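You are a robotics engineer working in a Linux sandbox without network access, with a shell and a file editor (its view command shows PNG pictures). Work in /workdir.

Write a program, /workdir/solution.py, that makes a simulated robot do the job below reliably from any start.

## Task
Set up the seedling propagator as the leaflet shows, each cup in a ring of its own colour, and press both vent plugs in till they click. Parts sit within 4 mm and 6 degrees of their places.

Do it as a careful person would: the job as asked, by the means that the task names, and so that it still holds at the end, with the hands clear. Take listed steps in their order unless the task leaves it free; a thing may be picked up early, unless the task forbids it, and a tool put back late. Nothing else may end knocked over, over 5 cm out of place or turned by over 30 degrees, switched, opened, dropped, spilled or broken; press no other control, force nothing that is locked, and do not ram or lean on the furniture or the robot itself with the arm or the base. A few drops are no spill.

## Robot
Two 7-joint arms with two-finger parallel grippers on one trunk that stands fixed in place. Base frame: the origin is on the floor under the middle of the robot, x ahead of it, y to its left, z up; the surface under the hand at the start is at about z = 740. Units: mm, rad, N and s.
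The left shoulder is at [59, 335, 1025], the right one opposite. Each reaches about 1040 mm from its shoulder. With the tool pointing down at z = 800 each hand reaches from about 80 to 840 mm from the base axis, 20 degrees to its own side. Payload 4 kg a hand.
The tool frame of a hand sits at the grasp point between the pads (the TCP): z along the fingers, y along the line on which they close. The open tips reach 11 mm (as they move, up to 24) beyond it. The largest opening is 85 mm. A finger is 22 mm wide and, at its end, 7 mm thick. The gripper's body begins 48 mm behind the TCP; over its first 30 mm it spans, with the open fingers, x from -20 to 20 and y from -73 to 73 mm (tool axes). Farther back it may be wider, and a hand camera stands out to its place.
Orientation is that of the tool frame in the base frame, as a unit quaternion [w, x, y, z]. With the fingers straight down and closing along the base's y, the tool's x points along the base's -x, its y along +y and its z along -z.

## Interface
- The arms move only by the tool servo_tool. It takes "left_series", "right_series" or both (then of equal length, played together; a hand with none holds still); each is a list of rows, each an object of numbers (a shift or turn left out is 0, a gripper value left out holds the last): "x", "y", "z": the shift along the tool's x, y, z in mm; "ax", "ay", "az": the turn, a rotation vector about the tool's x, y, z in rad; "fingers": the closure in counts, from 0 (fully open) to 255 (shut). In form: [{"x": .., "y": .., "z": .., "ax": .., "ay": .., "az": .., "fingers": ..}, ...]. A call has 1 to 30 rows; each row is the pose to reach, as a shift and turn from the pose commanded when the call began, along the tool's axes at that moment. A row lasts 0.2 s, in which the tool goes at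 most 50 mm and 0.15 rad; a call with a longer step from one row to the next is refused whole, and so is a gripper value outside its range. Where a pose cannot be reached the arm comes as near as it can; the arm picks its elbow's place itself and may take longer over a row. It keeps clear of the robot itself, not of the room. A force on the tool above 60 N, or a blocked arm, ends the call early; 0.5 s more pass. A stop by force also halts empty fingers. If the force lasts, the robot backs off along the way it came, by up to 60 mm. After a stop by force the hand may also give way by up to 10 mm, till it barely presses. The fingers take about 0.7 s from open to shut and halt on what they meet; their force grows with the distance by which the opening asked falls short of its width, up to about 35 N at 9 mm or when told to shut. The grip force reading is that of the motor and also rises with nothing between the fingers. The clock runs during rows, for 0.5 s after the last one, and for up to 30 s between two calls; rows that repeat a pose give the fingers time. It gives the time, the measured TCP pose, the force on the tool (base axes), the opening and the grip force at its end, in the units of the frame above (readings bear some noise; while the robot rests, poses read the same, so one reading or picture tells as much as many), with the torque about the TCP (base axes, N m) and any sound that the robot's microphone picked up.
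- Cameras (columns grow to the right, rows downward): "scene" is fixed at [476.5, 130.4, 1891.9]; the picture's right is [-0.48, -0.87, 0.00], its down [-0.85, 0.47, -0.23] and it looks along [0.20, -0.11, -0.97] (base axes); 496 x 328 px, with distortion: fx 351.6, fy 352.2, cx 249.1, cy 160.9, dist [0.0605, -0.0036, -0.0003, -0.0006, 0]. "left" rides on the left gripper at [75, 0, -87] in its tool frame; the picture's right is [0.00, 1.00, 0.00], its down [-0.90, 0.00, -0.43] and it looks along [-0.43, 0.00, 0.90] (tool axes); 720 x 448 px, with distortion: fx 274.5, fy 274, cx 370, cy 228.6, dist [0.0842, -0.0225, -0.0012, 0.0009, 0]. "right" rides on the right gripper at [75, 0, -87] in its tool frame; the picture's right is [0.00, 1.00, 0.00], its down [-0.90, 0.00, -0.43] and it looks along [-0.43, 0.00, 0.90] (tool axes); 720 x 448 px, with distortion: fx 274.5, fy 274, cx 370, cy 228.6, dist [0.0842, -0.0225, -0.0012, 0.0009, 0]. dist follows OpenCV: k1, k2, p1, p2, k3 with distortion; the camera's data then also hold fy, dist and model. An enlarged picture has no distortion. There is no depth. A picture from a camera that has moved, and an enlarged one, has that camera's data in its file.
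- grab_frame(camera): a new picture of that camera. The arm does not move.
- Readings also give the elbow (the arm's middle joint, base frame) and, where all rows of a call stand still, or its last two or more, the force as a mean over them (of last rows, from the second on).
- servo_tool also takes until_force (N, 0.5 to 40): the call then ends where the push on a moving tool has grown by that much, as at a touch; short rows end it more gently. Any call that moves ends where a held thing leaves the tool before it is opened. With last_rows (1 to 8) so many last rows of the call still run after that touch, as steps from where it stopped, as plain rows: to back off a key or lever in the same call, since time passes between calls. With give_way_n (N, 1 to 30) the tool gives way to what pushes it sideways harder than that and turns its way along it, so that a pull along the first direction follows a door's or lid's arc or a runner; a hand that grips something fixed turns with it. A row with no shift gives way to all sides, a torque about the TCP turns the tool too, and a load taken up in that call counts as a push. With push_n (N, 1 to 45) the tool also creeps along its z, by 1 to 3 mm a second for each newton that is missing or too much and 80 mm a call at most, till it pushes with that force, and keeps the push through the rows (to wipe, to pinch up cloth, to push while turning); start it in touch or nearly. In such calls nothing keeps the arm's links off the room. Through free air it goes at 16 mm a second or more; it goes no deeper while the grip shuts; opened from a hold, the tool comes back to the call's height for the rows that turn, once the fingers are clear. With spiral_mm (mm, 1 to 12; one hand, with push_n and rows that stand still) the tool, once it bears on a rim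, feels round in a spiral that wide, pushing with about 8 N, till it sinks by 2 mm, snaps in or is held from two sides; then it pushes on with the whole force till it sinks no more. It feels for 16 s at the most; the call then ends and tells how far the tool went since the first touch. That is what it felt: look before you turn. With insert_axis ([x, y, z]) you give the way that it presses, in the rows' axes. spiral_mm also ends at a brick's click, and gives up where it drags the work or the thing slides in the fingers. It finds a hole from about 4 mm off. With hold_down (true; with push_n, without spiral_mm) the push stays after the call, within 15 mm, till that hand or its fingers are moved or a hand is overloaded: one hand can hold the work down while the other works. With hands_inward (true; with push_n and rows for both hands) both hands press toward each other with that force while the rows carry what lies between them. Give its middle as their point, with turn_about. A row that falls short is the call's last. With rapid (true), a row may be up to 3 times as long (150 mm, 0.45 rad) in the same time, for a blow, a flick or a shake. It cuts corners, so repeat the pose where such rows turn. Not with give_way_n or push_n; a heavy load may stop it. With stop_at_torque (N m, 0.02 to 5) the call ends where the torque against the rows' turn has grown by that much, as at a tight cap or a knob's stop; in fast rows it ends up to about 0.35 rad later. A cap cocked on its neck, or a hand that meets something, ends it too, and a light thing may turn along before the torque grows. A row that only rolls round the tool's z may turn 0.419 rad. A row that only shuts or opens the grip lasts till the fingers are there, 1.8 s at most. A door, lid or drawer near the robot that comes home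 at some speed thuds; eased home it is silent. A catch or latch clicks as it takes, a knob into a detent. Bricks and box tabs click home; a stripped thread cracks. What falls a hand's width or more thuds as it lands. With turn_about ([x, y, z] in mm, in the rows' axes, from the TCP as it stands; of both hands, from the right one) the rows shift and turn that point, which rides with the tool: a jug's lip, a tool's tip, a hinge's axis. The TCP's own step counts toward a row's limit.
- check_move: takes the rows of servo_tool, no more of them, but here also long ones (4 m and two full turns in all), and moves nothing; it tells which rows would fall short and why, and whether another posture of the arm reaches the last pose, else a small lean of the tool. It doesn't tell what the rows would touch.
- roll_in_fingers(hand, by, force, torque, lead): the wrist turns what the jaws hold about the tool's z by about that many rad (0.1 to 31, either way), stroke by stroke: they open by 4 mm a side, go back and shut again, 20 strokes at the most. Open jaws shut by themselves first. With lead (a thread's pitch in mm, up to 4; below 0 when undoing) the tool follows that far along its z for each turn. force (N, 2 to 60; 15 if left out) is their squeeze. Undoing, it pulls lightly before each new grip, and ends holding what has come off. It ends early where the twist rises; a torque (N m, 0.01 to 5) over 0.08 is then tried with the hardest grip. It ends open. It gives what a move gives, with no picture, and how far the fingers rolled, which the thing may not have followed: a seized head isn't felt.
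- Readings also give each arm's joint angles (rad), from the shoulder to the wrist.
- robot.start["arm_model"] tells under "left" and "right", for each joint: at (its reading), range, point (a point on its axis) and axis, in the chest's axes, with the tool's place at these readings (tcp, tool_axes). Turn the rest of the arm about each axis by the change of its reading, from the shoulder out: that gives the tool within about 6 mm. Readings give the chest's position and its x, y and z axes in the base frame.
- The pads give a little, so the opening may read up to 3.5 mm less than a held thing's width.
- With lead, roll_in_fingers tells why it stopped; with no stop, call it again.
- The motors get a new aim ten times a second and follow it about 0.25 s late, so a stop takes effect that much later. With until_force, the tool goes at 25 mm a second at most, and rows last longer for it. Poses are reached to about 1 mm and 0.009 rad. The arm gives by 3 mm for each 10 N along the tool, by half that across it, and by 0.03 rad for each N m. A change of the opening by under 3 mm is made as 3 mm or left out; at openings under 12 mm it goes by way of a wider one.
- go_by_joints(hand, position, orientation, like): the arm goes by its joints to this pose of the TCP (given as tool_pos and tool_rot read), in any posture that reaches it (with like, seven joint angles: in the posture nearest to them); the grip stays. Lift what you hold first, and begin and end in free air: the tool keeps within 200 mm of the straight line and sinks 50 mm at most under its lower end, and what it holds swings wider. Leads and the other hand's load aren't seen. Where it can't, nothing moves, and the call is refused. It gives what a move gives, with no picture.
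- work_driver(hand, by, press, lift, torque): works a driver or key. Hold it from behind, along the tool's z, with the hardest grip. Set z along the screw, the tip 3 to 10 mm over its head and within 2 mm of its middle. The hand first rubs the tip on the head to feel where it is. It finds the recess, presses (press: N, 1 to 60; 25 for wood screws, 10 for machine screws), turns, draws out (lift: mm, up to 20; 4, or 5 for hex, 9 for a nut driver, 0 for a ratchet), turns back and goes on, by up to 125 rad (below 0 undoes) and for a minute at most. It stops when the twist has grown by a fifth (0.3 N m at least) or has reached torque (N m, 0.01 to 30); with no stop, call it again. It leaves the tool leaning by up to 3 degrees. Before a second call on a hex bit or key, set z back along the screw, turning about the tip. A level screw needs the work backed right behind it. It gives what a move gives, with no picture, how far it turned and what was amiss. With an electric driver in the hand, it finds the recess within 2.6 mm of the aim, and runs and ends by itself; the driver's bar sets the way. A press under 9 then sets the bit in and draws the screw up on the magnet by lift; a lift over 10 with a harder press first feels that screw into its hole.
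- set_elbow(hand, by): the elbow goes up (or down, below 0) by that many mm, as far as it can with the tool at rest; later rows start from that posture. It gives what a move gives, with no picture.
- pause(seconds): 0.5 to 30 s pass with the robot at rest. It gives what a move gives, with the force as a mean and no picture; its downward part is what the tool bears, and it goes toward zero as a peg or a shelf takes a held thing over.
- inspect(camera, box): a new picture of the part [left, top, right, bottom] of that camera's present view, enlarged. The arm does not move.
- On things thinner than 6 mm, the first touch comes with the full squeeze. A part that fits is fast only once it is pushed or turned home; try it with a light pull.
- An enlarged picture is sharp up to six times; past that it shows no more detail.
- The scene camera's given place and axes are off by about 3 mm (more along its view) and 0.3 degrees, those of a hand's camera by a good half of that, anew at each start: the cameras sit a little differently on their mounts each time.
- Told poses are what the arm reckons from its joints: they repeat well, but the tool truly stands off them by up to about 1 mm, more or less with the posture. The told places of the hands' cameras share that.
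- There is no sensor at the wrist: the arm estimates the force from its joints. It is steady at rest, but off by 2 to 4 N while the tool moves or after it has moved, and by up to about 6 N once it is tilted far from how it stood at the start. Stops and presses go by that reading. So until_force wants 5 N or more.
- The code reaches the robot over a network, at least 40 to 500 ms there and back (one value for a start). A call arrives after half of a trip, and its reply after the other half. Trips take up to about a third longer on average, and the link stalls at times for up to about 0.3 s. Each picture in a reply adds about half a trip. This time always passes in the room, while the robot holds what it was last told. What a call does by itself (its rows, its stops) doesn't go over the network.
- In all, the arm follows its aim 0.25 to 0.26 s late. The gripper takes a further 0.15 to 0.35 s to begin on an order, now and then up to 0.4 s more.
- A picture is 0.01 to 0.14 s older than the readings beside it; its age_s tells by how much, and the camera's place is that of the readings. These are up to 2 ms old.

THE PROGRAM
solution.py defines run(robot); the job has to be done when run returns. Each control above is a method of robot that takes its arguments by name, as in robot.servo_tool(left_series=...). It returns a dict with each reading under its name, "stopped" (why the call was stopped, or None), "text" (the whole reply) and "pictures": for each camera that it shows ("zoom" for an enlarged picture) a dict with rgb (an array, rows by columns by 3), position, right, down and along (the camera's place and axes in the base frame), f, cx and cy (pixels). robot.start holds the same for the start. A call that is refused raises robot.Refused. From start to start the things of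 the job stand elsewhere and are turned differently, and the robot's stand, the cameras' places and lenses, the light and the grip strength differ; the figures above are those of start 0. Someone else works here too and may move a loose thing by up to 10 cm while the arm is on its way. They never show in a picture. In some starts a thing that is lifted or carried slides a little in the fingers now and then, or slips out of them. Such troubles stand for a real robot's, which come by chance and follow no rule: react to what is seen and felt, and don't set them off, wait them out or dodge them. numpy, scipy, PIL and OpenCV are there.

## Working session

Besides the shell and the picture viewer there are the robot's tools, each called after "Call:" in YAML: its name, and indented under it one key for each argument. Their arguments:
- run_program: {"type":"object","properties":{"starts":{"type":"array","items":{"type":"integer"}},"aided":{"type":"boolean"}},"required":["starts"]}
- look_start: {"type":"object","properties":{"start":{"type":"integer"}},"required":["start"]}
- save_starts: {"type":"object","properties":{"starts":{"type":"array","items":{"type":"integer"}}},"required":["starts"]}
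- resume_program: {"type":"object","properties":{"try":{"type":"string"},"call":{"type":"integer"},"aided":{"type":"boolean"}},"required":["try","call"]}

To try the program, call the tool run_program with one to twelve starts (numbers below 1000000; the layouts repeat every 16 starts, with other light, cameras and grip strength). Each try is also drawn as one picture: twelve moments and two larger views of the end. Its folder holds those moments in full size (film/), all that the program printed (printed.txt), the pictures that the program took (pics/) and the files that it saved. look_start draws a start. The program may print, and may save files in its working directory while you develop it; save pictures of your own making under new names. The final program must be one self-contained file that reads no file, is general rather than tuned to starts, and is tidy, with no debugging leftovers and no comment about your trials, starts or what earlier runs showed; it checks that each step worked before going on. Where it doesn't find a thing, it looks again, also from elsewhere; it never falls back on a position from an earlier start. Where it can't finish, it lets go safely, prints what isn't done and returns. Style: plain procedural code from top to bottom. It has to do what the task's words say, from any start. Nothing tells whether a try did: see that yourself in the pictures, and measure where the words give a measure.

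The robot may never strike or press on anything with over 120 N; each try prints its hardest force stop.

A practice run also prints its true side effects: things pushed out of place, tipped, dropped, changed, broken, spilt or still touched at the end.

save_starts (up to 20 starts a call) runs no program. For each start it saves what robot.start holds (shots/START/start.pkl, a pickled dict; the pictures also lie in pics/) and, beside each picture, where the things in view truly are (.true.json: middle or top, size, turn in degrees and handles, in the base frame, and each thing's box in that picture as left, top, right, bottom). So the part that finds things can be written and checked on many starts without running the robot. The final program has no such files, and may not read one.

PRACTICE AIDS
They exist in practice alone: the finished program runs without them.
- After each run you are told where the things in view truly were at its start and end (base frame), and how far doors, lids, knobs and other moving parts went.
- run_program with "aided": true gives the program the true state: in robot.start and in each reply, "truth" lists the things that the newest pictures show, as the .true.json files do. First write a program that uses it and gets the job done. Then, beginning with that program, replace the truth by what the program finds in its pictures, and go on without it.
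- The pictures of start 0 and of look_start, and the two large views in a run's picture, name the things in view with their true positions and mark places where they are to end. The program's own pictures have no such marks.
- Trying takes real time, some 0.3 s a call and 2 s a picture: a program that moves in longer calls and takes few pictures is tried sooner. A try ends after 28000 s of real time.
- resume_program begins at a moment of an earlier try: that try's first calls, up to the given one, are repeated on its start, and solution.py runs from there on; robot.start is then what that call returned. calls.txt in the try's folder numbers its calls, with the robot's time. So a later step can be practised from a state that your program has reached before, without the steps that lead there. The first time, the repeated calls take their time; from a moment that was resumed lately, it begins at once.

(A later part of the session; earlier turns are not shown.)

Call:
run_program:
  starts: [0]
  aided: true

```text
start 0: the program ran to its end; ended at 10 s after 7 calls; force stops 0; side effects: none; picture: runs/003_start0/film.png
truly, at the start (base frame, mm): deck leg middle [535.0, -5.0, 762.0], turned -88.0 degrees; deck leg middle [555.0, 201.0, 762.0], turned -133.0 degrees; deck leg middle [564.0, 299.0, 762.0], turned -104.0 degrees; deck leg middle [572.0, 421.0, 762.0], turned -180.0 degrees; cup deck middle [803.0, -324.0, 756.0], turned -87.0 degrees; red seedling cup middle [597.0, -274.0, 782.0], turned -106.0 degrees; white seedling cup middle [605.0, -71.0, 782.0], turned -7.0 degrees; yellow seedling cup middle [654.0, -455.0, 782.0], turned -37.0 degrees; yellow seedling cup middle [616.0, 3.0, 782.0], turned 62.0 degrees; white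 seedling cup middle [608.0, -201.0, 782.0], turned 110.0 degrees; red seedling cup middle [647.0, -350.0, 782.0], turned 90.0 degrees; clear dome middle [763.0, 273.0, 805.0], turned -96.0 degrees; vent plug middle [541.0, -169.0, 749.0], turned 12.0 degrees; vent plug middle [570.0, 104.0, 749.0], turned 96.0 degrees; propagator base middle [773.0, -45.0, 755.0], turned -90.0 degrees
truly, at the end (base frame, mm): deck leg middle [535.0, -5.0, 762.0], turned -88.0 degrees; deck leg middle [555.0, 201.0, 762.0], turned -133.0 degrees; deck leg middle [564.0, 299.0, 762.0], turned -104.0 degrees; deck leg middle [572.0, 421.0, 762.0], turned -180.0 degrees; cup deck middle [803.0, -324.0, 756.0], turned -87.0 degrees; red seedling cup middle [597.0, -274.0, 782.0], turned -106.0 degrees; white seedling cup middle [605.0, -71.0, 782.0], turned -7.0 degrees; yellow seedling cup middle [654.0, -455.0, 782.0], turned -37.0 degrees; yellow seedling cup middle [616.0, 3.0, 782.0], turned 62.0 degrees; white seedling cup middle [608.0, -201.0, 782.0], turned 110.0 degrees; red seedling cup middle [647.0, -350.0, 782.0], turned 90.0 degrees; clear dome middle [763.0, 273.0, 805.0], turned -96.0 degrees; vent plug middle [541.0, -169.0, 749.0], turned 12.0 degrees; vent plug middle [570.0, 104.0, 749.0], turned 96.0 degrees; propagator base middle [773.0, -45.0, 755.0], turned -90.0 degrees
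06]
left_elbow: [311.9, 281.9, 1358.1]
right_tool_pos: [498.5, -217.6, 980.4]
right_tool_rot: [0.001, 0.0, 1.0, 0.0]
right_ft_force: [-1.9, 0.3, 0.4]
right_wrist_torque: [-0.02, -0.29, 0.1]
right_gripper_width: 85.3
right_grip_force: 0.0
right_joint angles: [-0.368, 0.599, -1.016, 1.552, 0.524, 1.285, 2.421]
right_elbow: [274.1, -420.9, 1375.1]
left joints allow a turn about the tool's z of: [1.047, -6.283]
chest position: [0.0, 0.1, 1024.7]
chest axes: [[1.0, 0.0, 0.0], [0.0, 1.0, 0.0], [0.0, 0.0, 1.0]] ['stopped', 'text', 't', 'left_tool_pos', 'left_tool_rot', 'left_ft_force', 'left_wrist_torque', 'left_gripper_width', 'left_grip_force', 'left_joint angles', 'left_elbow', 'right_tool_pos', 'right_tool_rot', 'right_ft_force', 'right_wrist_torque', 'right_gripper_width', 'right_grip_force', 'right_joint angles', 'right_elbow', "left joints allow a turn about the tool's z of", 'chest position', 'chest axes', 'truth', 'pictures'] []
taken ['stopped', 'text', 'taken', 'truth', 'pictures']
1.98 times; it has an f, cx and cy of its own {'position': array([ 520.1,   50. , 1056.1]), 'right': array([-0.0032,  1.    ,  0.0023]), 'down': array([6.979e-01, 6.000e-04, 7.162e-01]), 'along': array([ 0.7162,  0.0039, -0.6979]), 'f': 544.7, 'cx': 434.1, 'cy': 250.5, 'age_s': 0.043}
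t: 9.2
left_tool_pos: [619.9, 298.1, 1000.2]
left_tool_rot: [0.0, 0.002, 1.0, 0.0]
left_ft_force: [-0.4, 0.2, -1.1]
left_wrist_torque: [-0.14, -0.07, 0.04]
left_gripper_width: 85.3
left_grip_force: 0.2
left_joint angles: [-0.272, 0.742, -0.724, 1.08, 0.466, 1.471, 2.791]
left_elbow: [329.0, 411.8, 1337.9]
right_tool_pos: [498.5, -217.7, 980.2]
right_tool_rot: [0.001, 0.0, 1.0, 0.0]
right_ft_force: [-1.7, 1.2, 0.4]
right_wrist_torque: [-0.17, -0.29, 0.1]
right_gripper_width: 85.3
right_grip_force: 0.1
right_joint angles: [-0.368, 0.599, -1.016, 1.552, 0.524, 1.285, 2.421]
right_elbow: [274.1, -421.9, 1374.9]
left joints allow a turn about the tool's z of: [0.349, -6.283]
chest position: [0.0, 0.1, 1024.7]
chest axes: [[1.0, 0.0, 0.0], [0.0, 1.0, 0.0], [0.0, 0.0, 1.0]] ['stopped', 'text', 't', 'left_tool_pos', 'left_tool_rot', 'left_ft_force', 'left_wrist_torque', 'left_gripper_width', 'left_grip_force', 'left_joint angles', 'left_elbow', 'right_tool_pos', 'right_tool_rot', 'right_ft_force', 'right_wrist_torque', 'right_gripper_width', 'right_grip_force', 'right_joint angles', 'right_elbow', "left joints allow a turn about the tool's z of", 'chest position', 'chest axes', 'truth', 'pictures'] []
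```

```bash
cd /workdir; ls -R runs/003_start0; cat runs/003_start0/calls.txt
```

```text
runs/003_start0:
calls.txt
film
film.png
pics
printed.txt
solution.py

runs/003_start0/film:
00_0s.png
01_0s.png
02_0s.png
03_5s.png
04_5s.png
05_5s.png
06_5s.png
07_5s.png
08_5s.png
09_10s.png
10_10s.png
11_10s.png

runs/003_start0/pics:
000_left.json
000_left.png
000_right.json
000_right.png
000_scene.json
000_scene.png
003_left.json
003_left.png
004_zoom.json
004_zoom.png
006_zoom.json
006_zoom.png
008_zoom.json
008_zoom.png
1 1.4 s servo_tool
2 3.9 s servo_tool
3 4.4 s grab_frame
4 5.1 s inspect
5 5.7 s inspect
6 9.2 s servo_tool
7 9.7 s inspect
```

View /workdir/runs/003_start0/film.png

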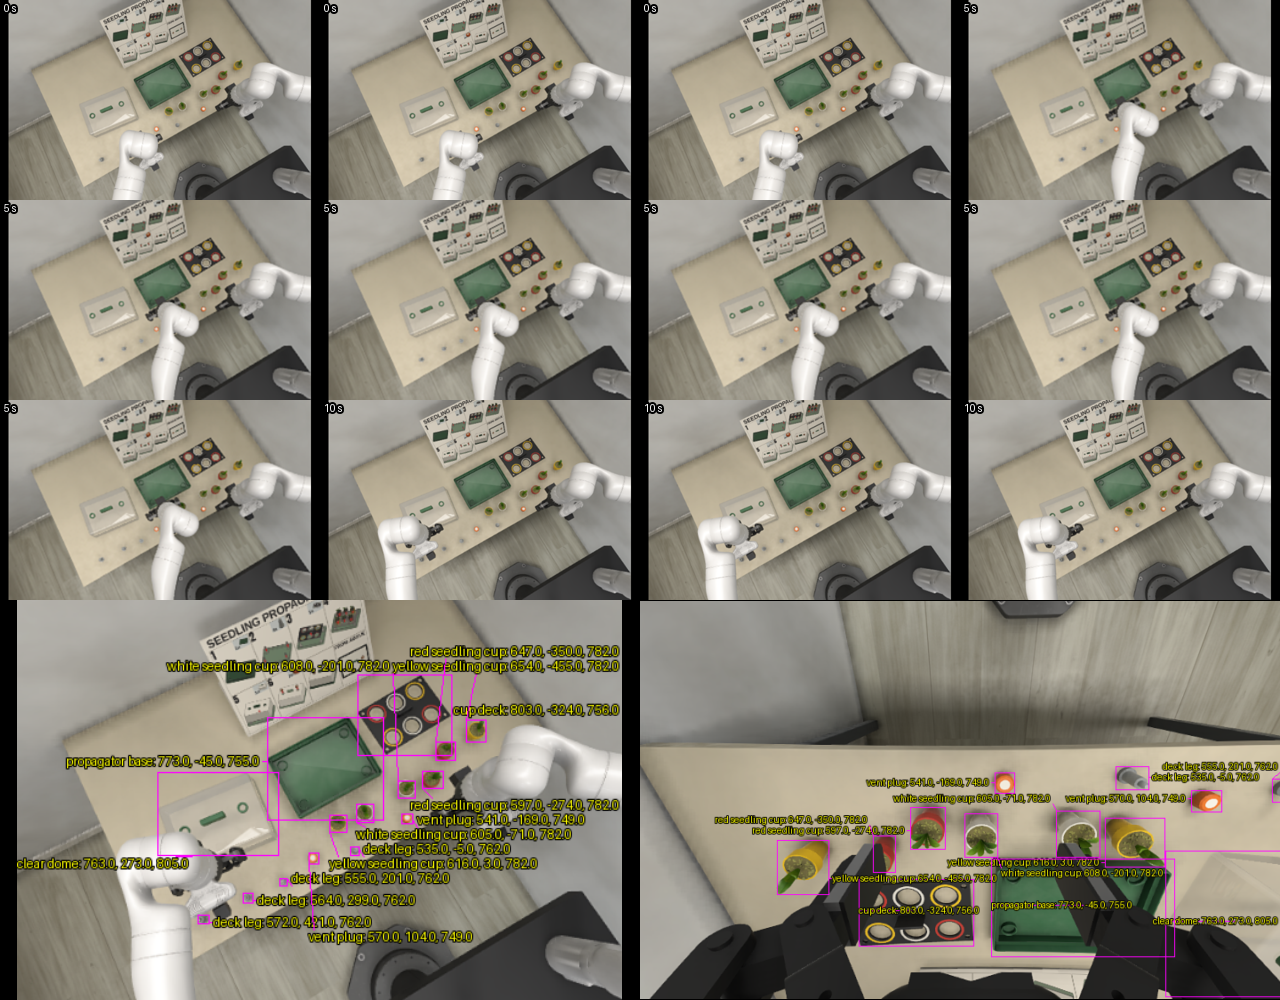

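View /workdir/runs/003_start0/pics/003_left.png

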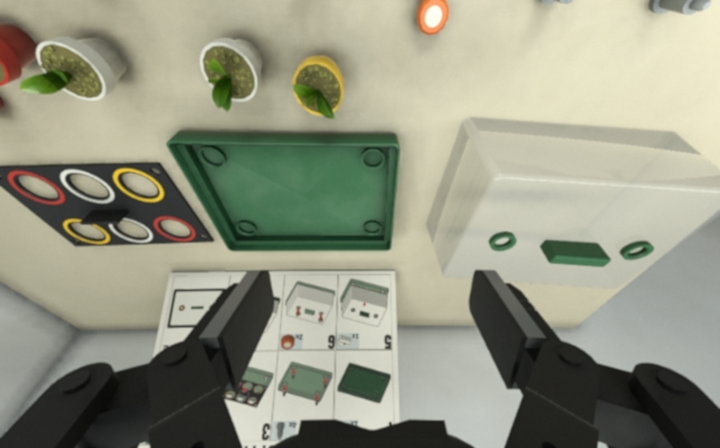

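View /workdir/runs/003_start0/pics/006_zoom.png

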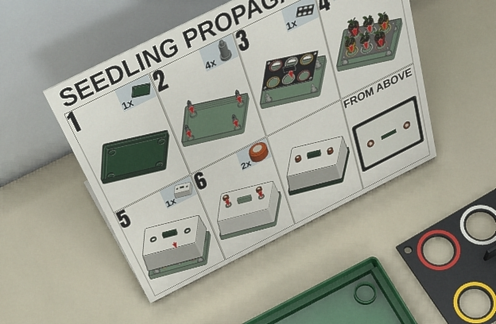

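View /workdir/runs/003_start0/pics/008_zoom.png

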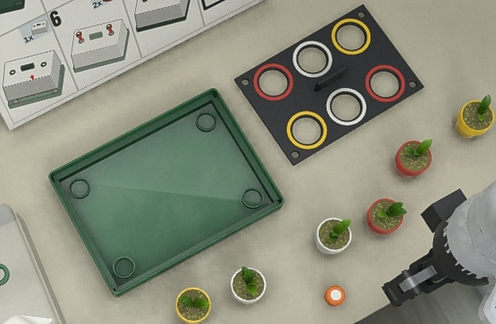

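```bash
cd /workdir; cat > devlib.py <<'E'
import numpy as np, pickle, cv2
from scipy.spatial.transform import Rotation as Rot

def R_of(q): return Rot.from_quat([q[1],q[2],q[3],q[0]]).as_matrix()
DOWN=np.array([[-1.,0,0],[0,1,0],[0,0,-1]])
def Rz(a): return Rot.from_euler('z',a,degrees=True).as_matrix()
def Ry(a): return Rot.from_euler('y',a,degrees=True).as_matrix()
def Rx(a): return Rot.from_euler('x',a,degrees=True).as_matrix()
st={}
def brief(r,h):
    print('t',r['t'],h,r[h+'_tool_pos'],'F',r[h+'_ft_force'],'w',r[h+'_gripper_width'],'g',r[h+'_grip_force'],'stop',r['stopped'],[ (k,r[k]) for k in r if k not in KNOWN and not k.startswith('left_') and not k.startswith('right_') and 'allow' not in k])
KNOWN={'stopped','text','t','chest position','chest axes','truth','pictures'}
def move(h,p,R,step=40,fingers=None,**kw):
    r=st['r']; robot=st['robot']
    p0=np.array(r[h+'_tool_pos']);R0=R_of(r[h+'_tool_rot'])
    d=R0.T@(np.array(p)-p0); rv=Rot.from_matrix(R0.T@R).as_rotvec()
    n=int(max(1,np.ceil(np.linalg.norm(d)/step),np.ceil(np.linalg.norm(rv)/0.14)))
    rows=[dict(zip(['x','y','z','ax','ay','az'],map(float,np.r_[d,rv]*(i+1)/n))) for i in range(n)]
    rows.append(dict(rows[-1]))
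    if fingers is not None:
        for x in rows: x['fingers']=fingers
    r=robot.servo_tool(**{h+'_series':rows[:30]},**kw); st['r']=r
    brief(r,h)
    return r
def proj(pic,P):
    P=np.atleast_2d(P)-pic['position']
    z=P@pic['along']; x=P@pic['right']/z; y=P@pic['down']/z
    if 'dist' in pic:
        k1,k2,p1,p2,k3=pic['dist']; r2=x*x+y*y; g=1+k1*r2+k2*r2*r2+k3*r2**3
        x,y=x*g+2*p1*x*y+p2*(r2+2*x*x),y*g+p1*(r2+2*y*y)+2*p2*x*y
    return np.c_[pic['cx']+pic['f']*x,pic['cy']+pic.get('fy',pic['f'])*y]
def grab(cam,name=None):
    r=st['robot'].grab_frame(camera=cam); p=r['pictures'][cam]; p['truth']=r.get('truth')
    if name: save(p,name)
    return p
def save(p,name):
    pickle.dump(p,open(name+'.pkl','wb')); cv2.imwrite(name+'.png',p['rgb'][:,:,::-1])
def zoom(cam,pic,P,k,name=None):
    H,W=pic['rgb'].shape[:2]
    u,v=proj(pic,P)[0]; w,h=W/k/2,H/k/2
    u=np.clip(u,w,W-w); v=np.clip(v,h,H-h)
    r=st['robot'].inspect(camera=cam,box=[int(u-w),int(v-h),int(u+w),int(v+h)]); p=r['pictures']['zoom']; p['truth']=r.get('truth'); p['box']=[int(u-w),int(v-h),int(u+w),int(v+h)]
    if name: save(p,name)
    return p
E
cat devlib.py > solution.py; cat >> solution.py <<'E'
def run(robot):
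    st['r']=robot.start; st['robot']=robot
    print(robot.start['truth'])
    move('left',[620,-20,1080],Ry(-25)@DOWN)
    p=grab('left','a0')
    move('left',[700,-45,1050],Ry(-60)@DOWN)
    p=grab('left','a1')
    for i,(y,z) in enumerate([(70,930),(-30,930),(-130,930),(70,830),(-30,830),(-130,830)]):
        zoom('left',p,[960+(z-830)*0.5,y,z],4,f'b{i}')
    move('left',[560,200,1000],DOWN)
    move('left',[560,200,850],DOWN)
    p=grab('left','c0')
    zoom('left',p,[555,201,762],4,'c1')
    zoom('left',p,[564,299,762],4,'c2')
    zoom('left',p,[570,104,750],4,'c3')
    move('left',[480,104,850],Ry(-30)@DOWN)
    p=grab('left','d0')
    zoom('left',p,[555,201,762],4,'d1')
    zoom('left',p,[570,104,750],5,'d2')
    zoom('left',p,[616,3,780],3,'d3')
E
```

```text
(no output)
```

Call:
run_program:
  starts: [0]
  aided: true

```text
start 0: the program ran to its end; ended at 23 s after 21 calls; force stops 0; side effects: none; picture: runs/004_start0/film.png
truly, at the start (base frame, mm): deck leg middle [535.0, -5.0, 762.0], turned -88.0 degrees; deck leg middle [555.0, 201.0, 762.0], turned -133.0 degrees; deck leg middle [564.0, 299.0, 762.0], turned -104.0 degrees; deck leg middle [572.0, 421.0, 762.0], turned -180.0 degrees; cup deck middle [803.0, -324.0, 756.0], turned -87.0 degrees; red seedling cup middle [597.0, -274.0, 782.0], turned -106.0 degrees; white seedling cup middle [605.0, -71.0, 782.0], turned -7.0 degrees; yellow seedling cup middle [654.0, -455.0, 782.0], turned -37.0 degrees; yellow seedling cup middle [616.0, 3.0, 782.0], turned 62.0 degrees; white seedling cup middle [608.0, -201.0, 782.0], turned 110.0 degrees; red seedling cup middle [647.0, -350.0, 782.0], turned 90.0 degrees; clear dome middle [763.0, 273.0, 805.0], turned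 -96.0 degrees; vent plug middle [541.0, -169.0, 749.0], turned 12.0 degrees; vent plug middle [570.0, 104.0, 749.0], turned 96.0 degrees; propagator base middle [773.0, -45.0, 755.0], turned -90.0 degrees
truly, at the end (base frame, mm): deck leg middle [535.0, -5.0, 762.0], turned -88.0 degrees; deck leg middle [555.0, 201.0, 762.0], turned -133.0 degrees; deck leg middle [564.0, 299.0, 762.0], turned -104.0 degrees; deck leg middle [572.0, 421.0, 762.0], turned -180.0 degrees; cup deck middle [803.0, -324.0, 756.0], turned -87.0 degrees; red seedling cup middle [597.0, -274.0, 782.0], turned -106.0 degrees; white seedling cup middle [605.0, -71.0, 782.0], turned -7.0 degrees; yellow seedling cup middle [654.0, -455.0, 782.0], turned -37.0 degrees; yellow seedling cup middle [616.0, 3.0, 782.0], turned 62.0 degrees; white seedling cup middle [608.0, -201.0, 782.0], turned 110.0 degrees; red seedling cup middle [647.0, -350.0, 782.0], turned 90.0 degrees; clear dome middle [763.0, 273.0, 805.0], turned -96.0 degrees; vent plug middle [541.0, -169.0, 749.0], turned 12.0 degrees; vent plug middle [570.0, 104.0, 749.0], turned 96.0 degrees; propagator base middle [773.0, -45.0, 755.0], turned -90.0 degrees
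2.0], 'size': [22.0, 22.0, 45.0], 'yaw': -88.0, 'tilt': 0, 'foot_top_z': [740.0, 785.0]}, {'name': 'deck leg', 'centre': [555.0, 201.0, 762.0], 'size': [22.0, 22.0, 45.0], 'yaw': -133.0, 'tilt': 0, 'foot_top_z': [740.0, 785.0]}, {'name': 'deck leg', 'centre': [564.0, 299.0, 762.0], 'size': [22.0, 22.0, 45.0], 'yaw': -104.0, 'tilt': 0, 'foot_top_z': [740.0, 785.0]}, {'name': 'deck leg', 'centre': [572.0, 421.0, 762.0], 'size': [22.0, 22.0, 45.0], 'yaw': -180.0, 'tilt': 0, 'foot_top_z': [740.0, 785.0]}, {'name': 'cup deck', 'centre': [803.0, -324.0, 756.0], 'size': [220.0, 150.0, 32.0], 'yaw': -87.0, 'tilt': 0, 'foot_top_z': [740.0, 772.0]}, {'name': 'red seedling cup', 'centre': [597.0, -274.0, 782.0], 'size': [45.0, 45.0, 85.0], 'yaw': -106.0, 'tilt': 0, 'foot_top_z': [740.0, 825.0]}, {'name': 'white seedling cup', 'centre': [605.0, -71.0, 782.0], 'size': [45.0, 45.0, 85.0], 'yaw': -7.0, 'tilt': 0, 'foot_top_z': [740.0, 825.0]}, {'name': 'yellow seedling cup', 'centre': [654.0, -455.0, 782.0], 'size': [45.0, 45.0, 85.0], 'yaw': -37.0, 'tilt': 0, 'foot_top_z': [740.0, 825.0]}, {'name': 'yellow seedling cup', 'centre': [616.0, 3.0, 782.0], 'size': [45.0, 45.0, 85.0], 'yaw': 62.0, 'tilt': 0, 'foot_top_z': [740.0, 825.0]}, {'name': 'white seedling cup', 'centre': [608.0, -201.0, 782.0], 'size': [45.0, 45.0, 85.0], 'yaw': 110.0, 'tilt': 0, 'foot_top_z': [740.0, 825.0]}, {'name': 'red seedling cup', 'centre': [647.0, -350.0, 782.0], 'size': [45.0, 45.0, 85.0], 'yaw': 90.0, 'tilt': 0, 'foot_top_z': [740.0, 825.0]}, {'name': 'clear dome', 'centre': [763.0, 273.0, 805.0], 'size': [250.0, 180.0, 131.0], 'yaw': -96.0, 'tilt': 0, 'foot_top_z': [740.0, 871.0]}, {'name': 'vent plug', 'centre': [541.0, -169.0, 749.0], 'size': [26.0, 26.0, 19.0], 'yaw': 12.0, 'tilt': 0, 'foot_top_z': [740.0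, 759.0]}, {'name': 'vent plug', 'centre': [570.0, 104.0, 749.0], 'size': [26.0, 26.0, 19.0], 'yaw': 96.0, 'tilt': 0, 'foot_top_z': [740.0, 759.0]}, {'name': 'propagator base', 'centre': [773.0, -45.0, 755.0], 'size': [260.0, 190.0, 30.0], 'yaw': -90.0, 'tilt': 0, 'foot_top_z': [740.0, 770.0]}]
t 2.4 left [620.2, -20.6, 1079.7] F [-0.4, 0.9, -1.4] w 85.3 g 0.0 stop None []
t 5.3 left [699.6, -44.0, 1050.6] F [-0.7, 1.6, -2.0] w 85.3 g 0.0 stop None []
t 13.1 left [560.3, 199.3, 1001.0] F [1.5, 0.8, -1.4] w 85.3 g 0.1 stop None []
t 15.0 left [559.9, 200.7, 848.9] F [-0.7, 0.5, -1.3] w 85.3 g 0.1 stop None []
t 20.4 left [480.0, 104.8, 850.0] F [0.0, 0.8, -0.9] w 85.3 g 0.1 stop None []
```

```bash
cd /workdir; ls runs/004_start0; cat > mont.py <<'E'
import sys,cv2,numpy as np
# usage: mont.py out cols [r] files...
out=sys.argv[1]; cols=int(sys.argv[2]); fs=sys.argv[3:]
rot=False
if fs[0]=='r': rot=True; fs=fs[1:]
ims=[cv2.imread(f) for f in fs]
if rot: ims=[i[::-1,::-1].copy() for i in ims]
H=max(i.shape[0] for i in ims); W=max(i.shape[1] for i in ims)
rows=(len(ims)+cols-1)//cols
m=np.zeros((rows*H,cols*W,3),np.uint8)
for k,i in enumerate(ims):
    r,c=divmod(k,cols); m[r*H:r*H+i.shape[0],c*W:c*W+i.shape[1]]=i
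    cv2.putText(m,fs[k].split('/')[-1],(c*W+3,r*H+14),0,0.5,(255,0,255),1)
cv2.imwrite(out,m)
E
D=runs/004_start0; ls $D/*; 
```

```text
a0.pkl
a0.png
a1.pkl
a1.png
b0.pkl
b0.png
b1.pkl
b1.png
b2.pkl
b2.png
b3.pkl
b3.png
b4.pkl
b4.png
b5.pkl
b5.png
c0.pkl
c0.png
c1.pkl
c1.png
c2.pkl
c2.png
c3.pkl
c3.png
calls.txt
d0.pkl
d0.png
d1.pkl
d1.png
d2.pkl
d2.png
d3.pkl
d3.png
film
film.png
pics
printed.txt
solution.py
runs/004_start0/a0.pkl
runs/004_start0/a0.png
runs/004_start0/a1.pkl
runs/004_start0/a1.png
runs/004_start0/b0.pkl
runs/004_start0/b0.png
runs/004_start0/b1.pkl
runs/004_start0/b1.png
runs/004_start0/b2.pkl
runs/004_start0/b2.png
runs/004_start0/b3.pkl
runs/004_start0/b3.png
runs/004_start0/b4.pkl
runs/004_start0/b4.png
runs/004_start0/b5.pkl
runs/004_start0/b5.png
runs/004_start0/c0.pkl
runs/004_start0/c0.png
runs/004_start0/c1.pkl
runs/004_start0/c1.png
runs/004_start0/c2.pkl
runs/004_start0/c2.png
runs/004_start0/c3.pkl
runs/004_start0/c3.png
runs/004_start0/calls.txt
runs/004_start0/d0.pkl
runs/004_start0/d0.png
runs/004_start0/d1.pkl
runs/004_start0/d1.png
runs/004_start0/d2.pkl
runs/004_start0/d2.png
runs/004_start0/d3.pkl
runs/004_start0/d3.png
runs/004_start0/film.png
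runs/004_start0/printed.txt
runs/004_start0/solution.py

runs/004_start0/film:
00_0s.png
01_0s.png
02_5s.png
03_5s.png
04_5s.png
05_13s.png
06_13s.png
07_20s.png
08_20s.png
09_20s.png
10_23s.png
11_23s.png

runs/004_start0/pics:
000_left.json
000_left.png
000_right.json
000_right.png
000_scene.json
000_scene.png
002_left.json
002_left.png
005_left.json
005_left.png
006_zoom.json
006_zoom.png
007_zoom.json
007_zoom.png
008_zoom.json
008_zoom.png
009_zoom.json
009_zoom.png
010_zoom.json
010_zoom.png
011_zoom.json
011_zoom.png
015_left.json
015_left.png
016_zoom.json
016_zoom.png
017_zoom.json
017_zoom.png
018_zoom.json
018_zoom.png
021_left.json
021_left.png
022_zoom.json
022_zoom.png
023_zoom.json
023_zoom.png
024_zoom.json
024_zoom.png
```

```bash
cd /workdir; D=runs/004_start0; python3 mont.py pics/m0.png 2 r $D/a0.png $D/a1.png $D/b0.png $D/b1.png $D/b3.png $D/b4.png;  python3 mont.py pics/m1.png 2 r $D/c0.png $D/c1.png $D/c3.png $D/d1.png $D/d2.png $D/d3.png
```

```text
(no output)
```

View /workdir/pics/m0.png

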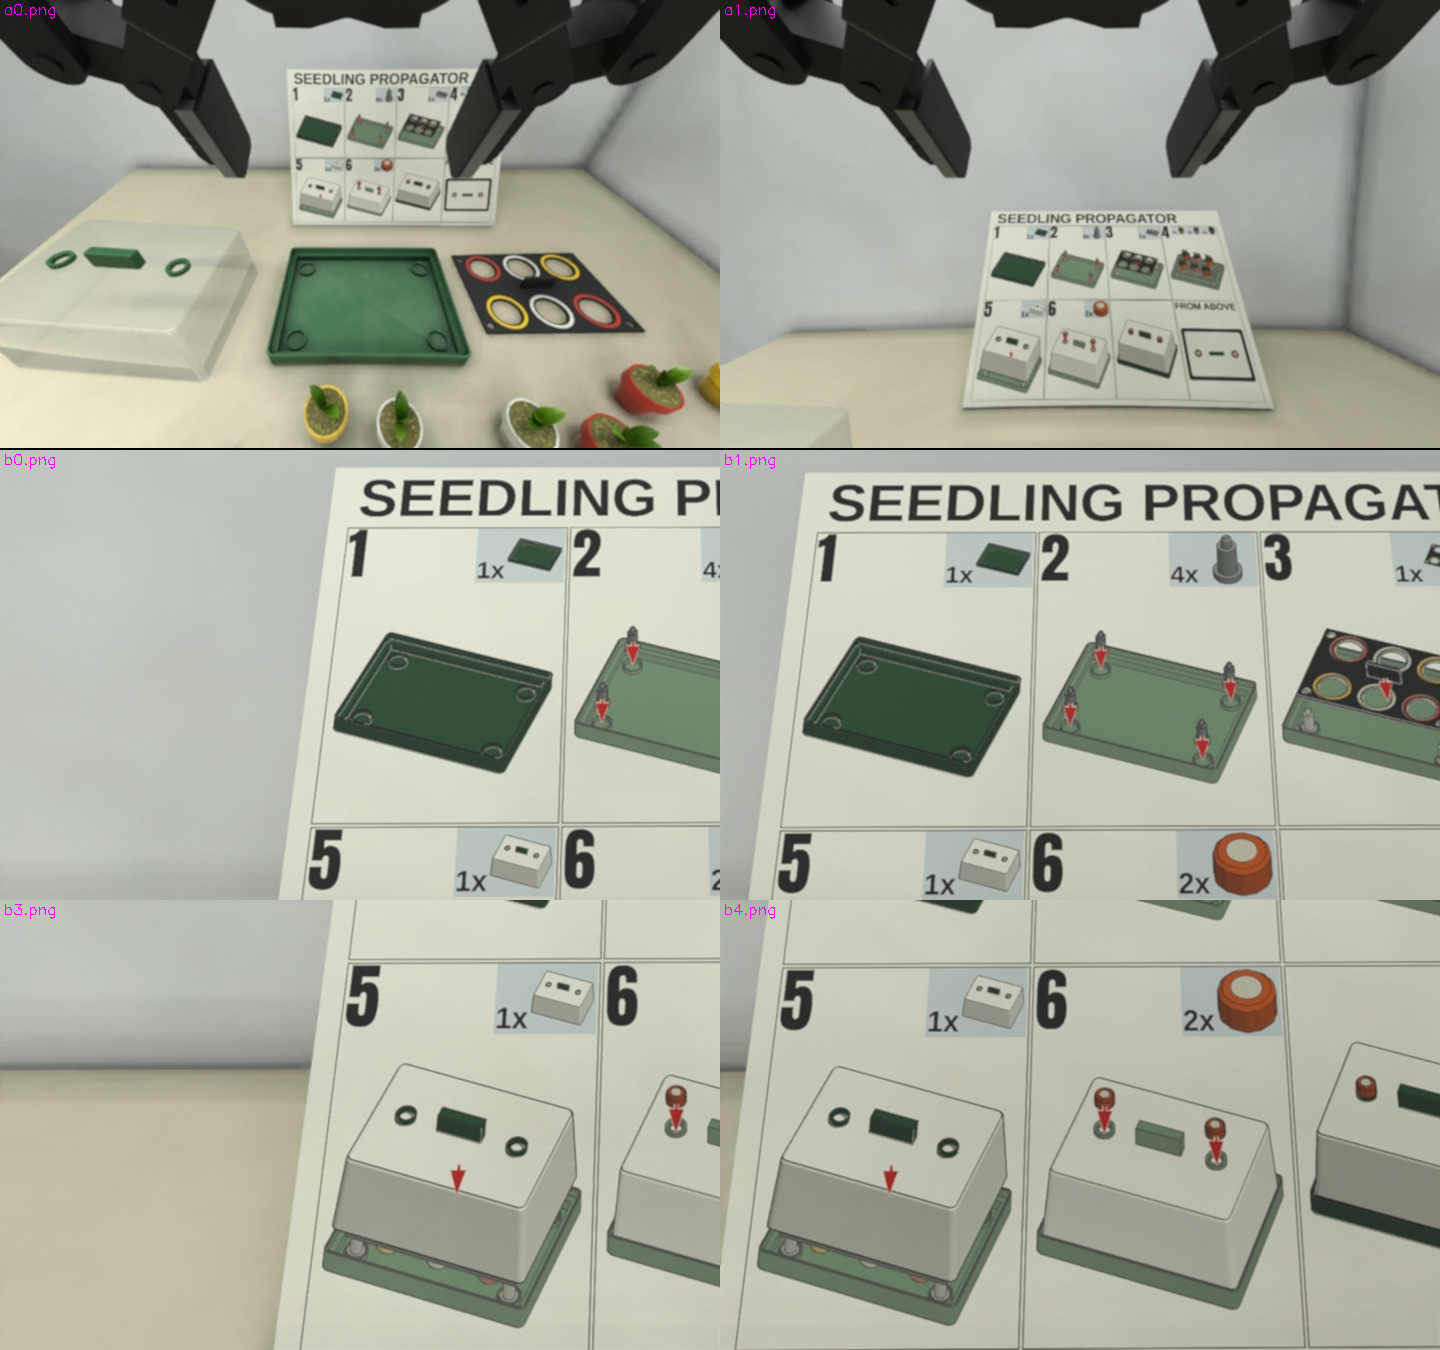

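View /workdir/pics/m1.png

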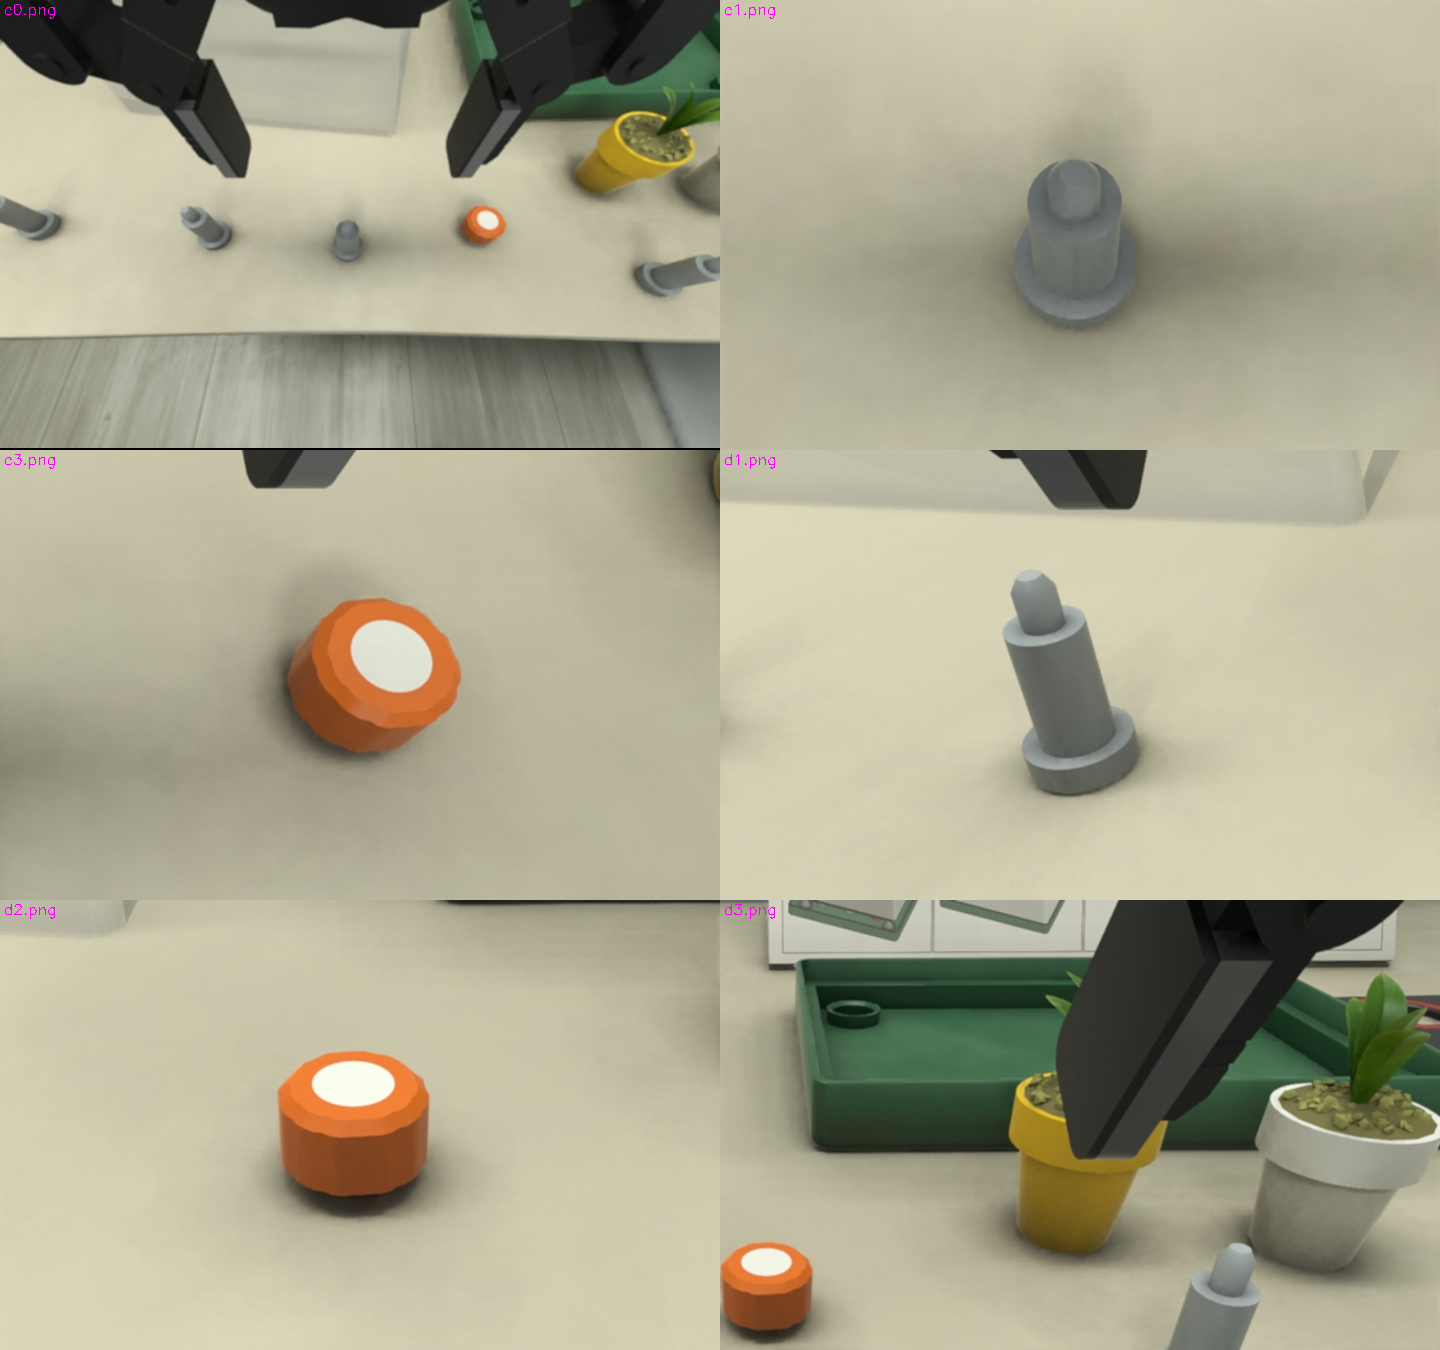

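```bash
cd /workdir; cat devlib.py > solution.py; cat >> solution.py <<'E'
def run(robot):
    st['r']=robot.start; st['robot']=robot
    move('left',[500,300,1050],DOWN)
    move('right',[720,-324,950],Ry(-5)@DOWN)
    p=grab('right','deck0')
    zoom('right',p,[803,-324,745],2.2,'deck1')
    move('right',[740,-324,860],Ry(-45)@DOWN)
    p=grab('right','deck2')
    zoom('right',p,[803,-324,750],4,'deck3')
    zoom('right',p,[745,-230,745],4,'deck4')
    move('right',[720,-150,950],Ry(-15)@DOWN)
    move('right',[740,-45,920],Ry(-25)@DOWN)
    p=grab('right','base0')
    zoom('right',p,[773+60,-45+95,745],4,'base1')
    zoom('right',p,[773-60,-45+95,745],4,'base2')
    zoom('right',p,[773+60,-45-95,745],4,'base3')
    zoom('right',p,[773-60,-45-95,745],4,'base4')
    move('right',[500,-100,950],Ry(-25)@DOWN)
    move('right',[480,-130,830],Ry(-60)@DOWN)
    p=grab('right','cup0')
    zoom('right',p,[605,-71,782],3,'cup1')
    zoom('right',p,[608,-201,782],3,'cup2')
    move('right',[450,-169,790],Ry(-60)@DOWN)
    p=grab('right','plug0')
    zoom('right',p,[541,-169,750],5,'plug1')
    move('right',[450,-250,950],Ry(-20)@DOWN)
    move('left',[700,273,980],Ry(-15)@DOWN)
    p=grab('left','dome0')
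    zoom('left',p,[763,273,860],2,'dome1')
    move('left',[680,273,930],Ry(-55)@DOWN)
    p=grab('left','dome2')
    zoom('left',p,[763,273,860],3,'dome3')
    zoom('left',p,[755,200,855],6,'dome4')
    move('left',[500,200,950],Ry(-55)@DOWN)
    move('left',[440,104,775],Ry(-75)@DOWN)
    p=grab('left','side0')
    zoom('left',p,[570,104,750],6,'side1')
    zoom('left',p,[555,201,762],5,'side2')
    zoom('left',p,[616,3,782],3,'side3')
    move('left',[440,104,950],Ry(-55)@DOWN)
E
```

```text
(no output)
```

Call:
run_program:
  starts: [0]

```text
start 0: the program ran to its end; ended at 52 s after 38 calls; force stops 0; side effects: none; picture: runs/005_start0/film.png
truly, at the start (base frame, mm): deck leg middle [535.0, -5.0, 762.0], turned -88.0 degrees; deck leg middle [555.0, 201.0, 762.0], turned -133.0 degrees; deck leg middle [564.0, 299.0, 762.0], turned -104.0 degrees; deck leg middle [572.0, 421.0, 762.0], turned -180.0 degrees; cup deck middle [803.0, -324.0, 756.0], turned -87.0 degrees; red seedling cup middle [597.0, -274.0, 782.0], turned -106.0 degrees; white seedling cup middle [605.0, -71.0, 782.0], turned -7.0 degrees; yellow seedling cup middle [654.0, -455.0, 782.0], turned -37.0 degrees; yellow seedling cup middle [616.0, 3.0, 782.0], turned 62.0 degrees; white seedling cup middle [608.0, -201.0, 782.0], turned 110.0 degrees; red seedling cup middle [647.0, -350.0, 782.0], turned 90.0 degrees; clear dome middle [763.0, 273.0, 805.0], turned -96.0 degrees; vent plug middle [541.0, -169.0, 749.0], turned 12.0 degrees; vent plug middle [570.0, 104.0, 749.0], turned 96.0 degrees; propagator base middle [773.0, -45.0, 755.0], turned -90.0 degrees
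truly, at the end (base frame, mm): deck leg middle [535.0, -5.0, 762.0], turned -88.0 degrees; deck leg middle [555.0, 201.0, 762.0], turned -133.0 degrees; deck leg middle [564.0, 299.0, 762.0], turned -104.0 degrees; deck leg middle [572.0, 421.0, 762.0], turned -180.0 degrees; cup deck middle [803.0, -324.0, 756.0], turned -87.0 degrees; red seedling cup middle [597.0, -274.0, 782.0], turned -106.0 degrees; white seedling cup middle [605.0, -71.0, 782.0], turned -7.0 degrees; yellow seedling cup middle [654.0, -455.0, 782.0], turned -37.0 degrees; yellow seedling cup middle [616.0, 3.0, 782.0], turned 62.0 degrees; white seedling cup middle [608.0, -201.0, 782.0], turned 110.0 degrees; red seedling cup middle [647.0, -350.0, 782.0], turned 90.0 degrees; clear dome middle [763.0, 273.0, 805.0], turned -96.0 degrees; vent plug middle [541.0, -169.0, 749.0], turned 12.0 degrees; vent plug middle [570.0, 104.0, 749.0], turned 96.0 degrees; propagator base middle [773.0, -45.0, 755.0], turned -90.0 degrees
t 1.9 left [499.7, 299.6, 1049.9] F [-0.8, 0.3, -0.1] w 85.3 g 0.1 stop None []
t 4.5 right [720.1, -324.4, 949.8] F [-1.6, -0.9, -0.7] w 85.3 g 0.0 stop None []
t 8.9 right [739.7, -323.8, 859.9] F [-0.3, -2.4, -1.9] w 85.3 g 0.1 stop None []
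t 13.7 right [719.8, -149.2, 950.0] F [-0.5, 1.0, -1.3] w 85.3 g 0.1 stop None []
t 16.2 right [740.6, -46.6, 920.6] F [-0.3, 1.3, -2.4] w 85.3 g 0.1 stop None []
t 23.1 right [499.6, -98.0, 949.1] F [0.0, 0.4, -1.3] w 85.3 g 0.0 stop None []
t 25.9 right [479.8, -130.2, 829.8] F [-0.5, -1.4, -2.2] w 85.3 g 0.0 stop None []
t 30.3 right [466.3, -149.2, 810.3] F [0.3, -2.1, -2.6] w 85.3 g 0.0 stop None [('right hand out of reach, approached as far as the arm can', 'row 2 (row 2: joint 4, 6 at its end (1 is at the shoulder); short by 32.0 mm and 0.0 rad)')]
t 33.0 right [466.9, -150.3, 812.8] F [-0.4, -2.3, -2.7] w 85.3 g 0.2 stop None [('right hand out of reach, approached as far as the arm can', 'row 1 (row 1: joint 4, 6 at its end (1 is at the shoulder); short by 31.0 mm and 0.122 rad)')]
t 35.4 left [700.3, 272.9, 980.2] F [-0.2, 1.0, -0.6] w 85.3 g 0.0 stop None []
t 40.5 left [679.6, 273.1, 930.1] F [0.7, 1.8, -1.9] w 85.3 g 0.0 stop None []
t 44.9 left [500.7, 200.2, 950.4] F [1.5, 1.1, -1.6] w 85.3 g 0.1 stop None []
t 46.6 left [493.7, 189.0, 929.2] F [0.9, 3.0, -0.9] w 85.3 g 0.0 stop None [('left hand out of reach, approached as far as the arm can', 'row 1 (row 1: joint 4 at its end (1 is at the shoulder); short by 10.0 mm and 0.017 rad)')]
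t 51.3 left [440.0, 102.7, 950.8] F [1.4, 2.4, -1.0] w 85.3 g 0.0 stop None []
```

```bash
cd /workdir; D=runs/005_start0; python3 mont.py pics/m0.png 2 r $D/deck1.png $D/deck3.png $D/deck4.png $D/base0.png $D/base1.png $D/base2.png;  python3 mont.py pics/m1.png 2 r $D/cup1.png $D/plug1.png $D/dome1.png $D/dome2.png $D/dome3.png $D/dome4.png
```

```text
(no output)
```

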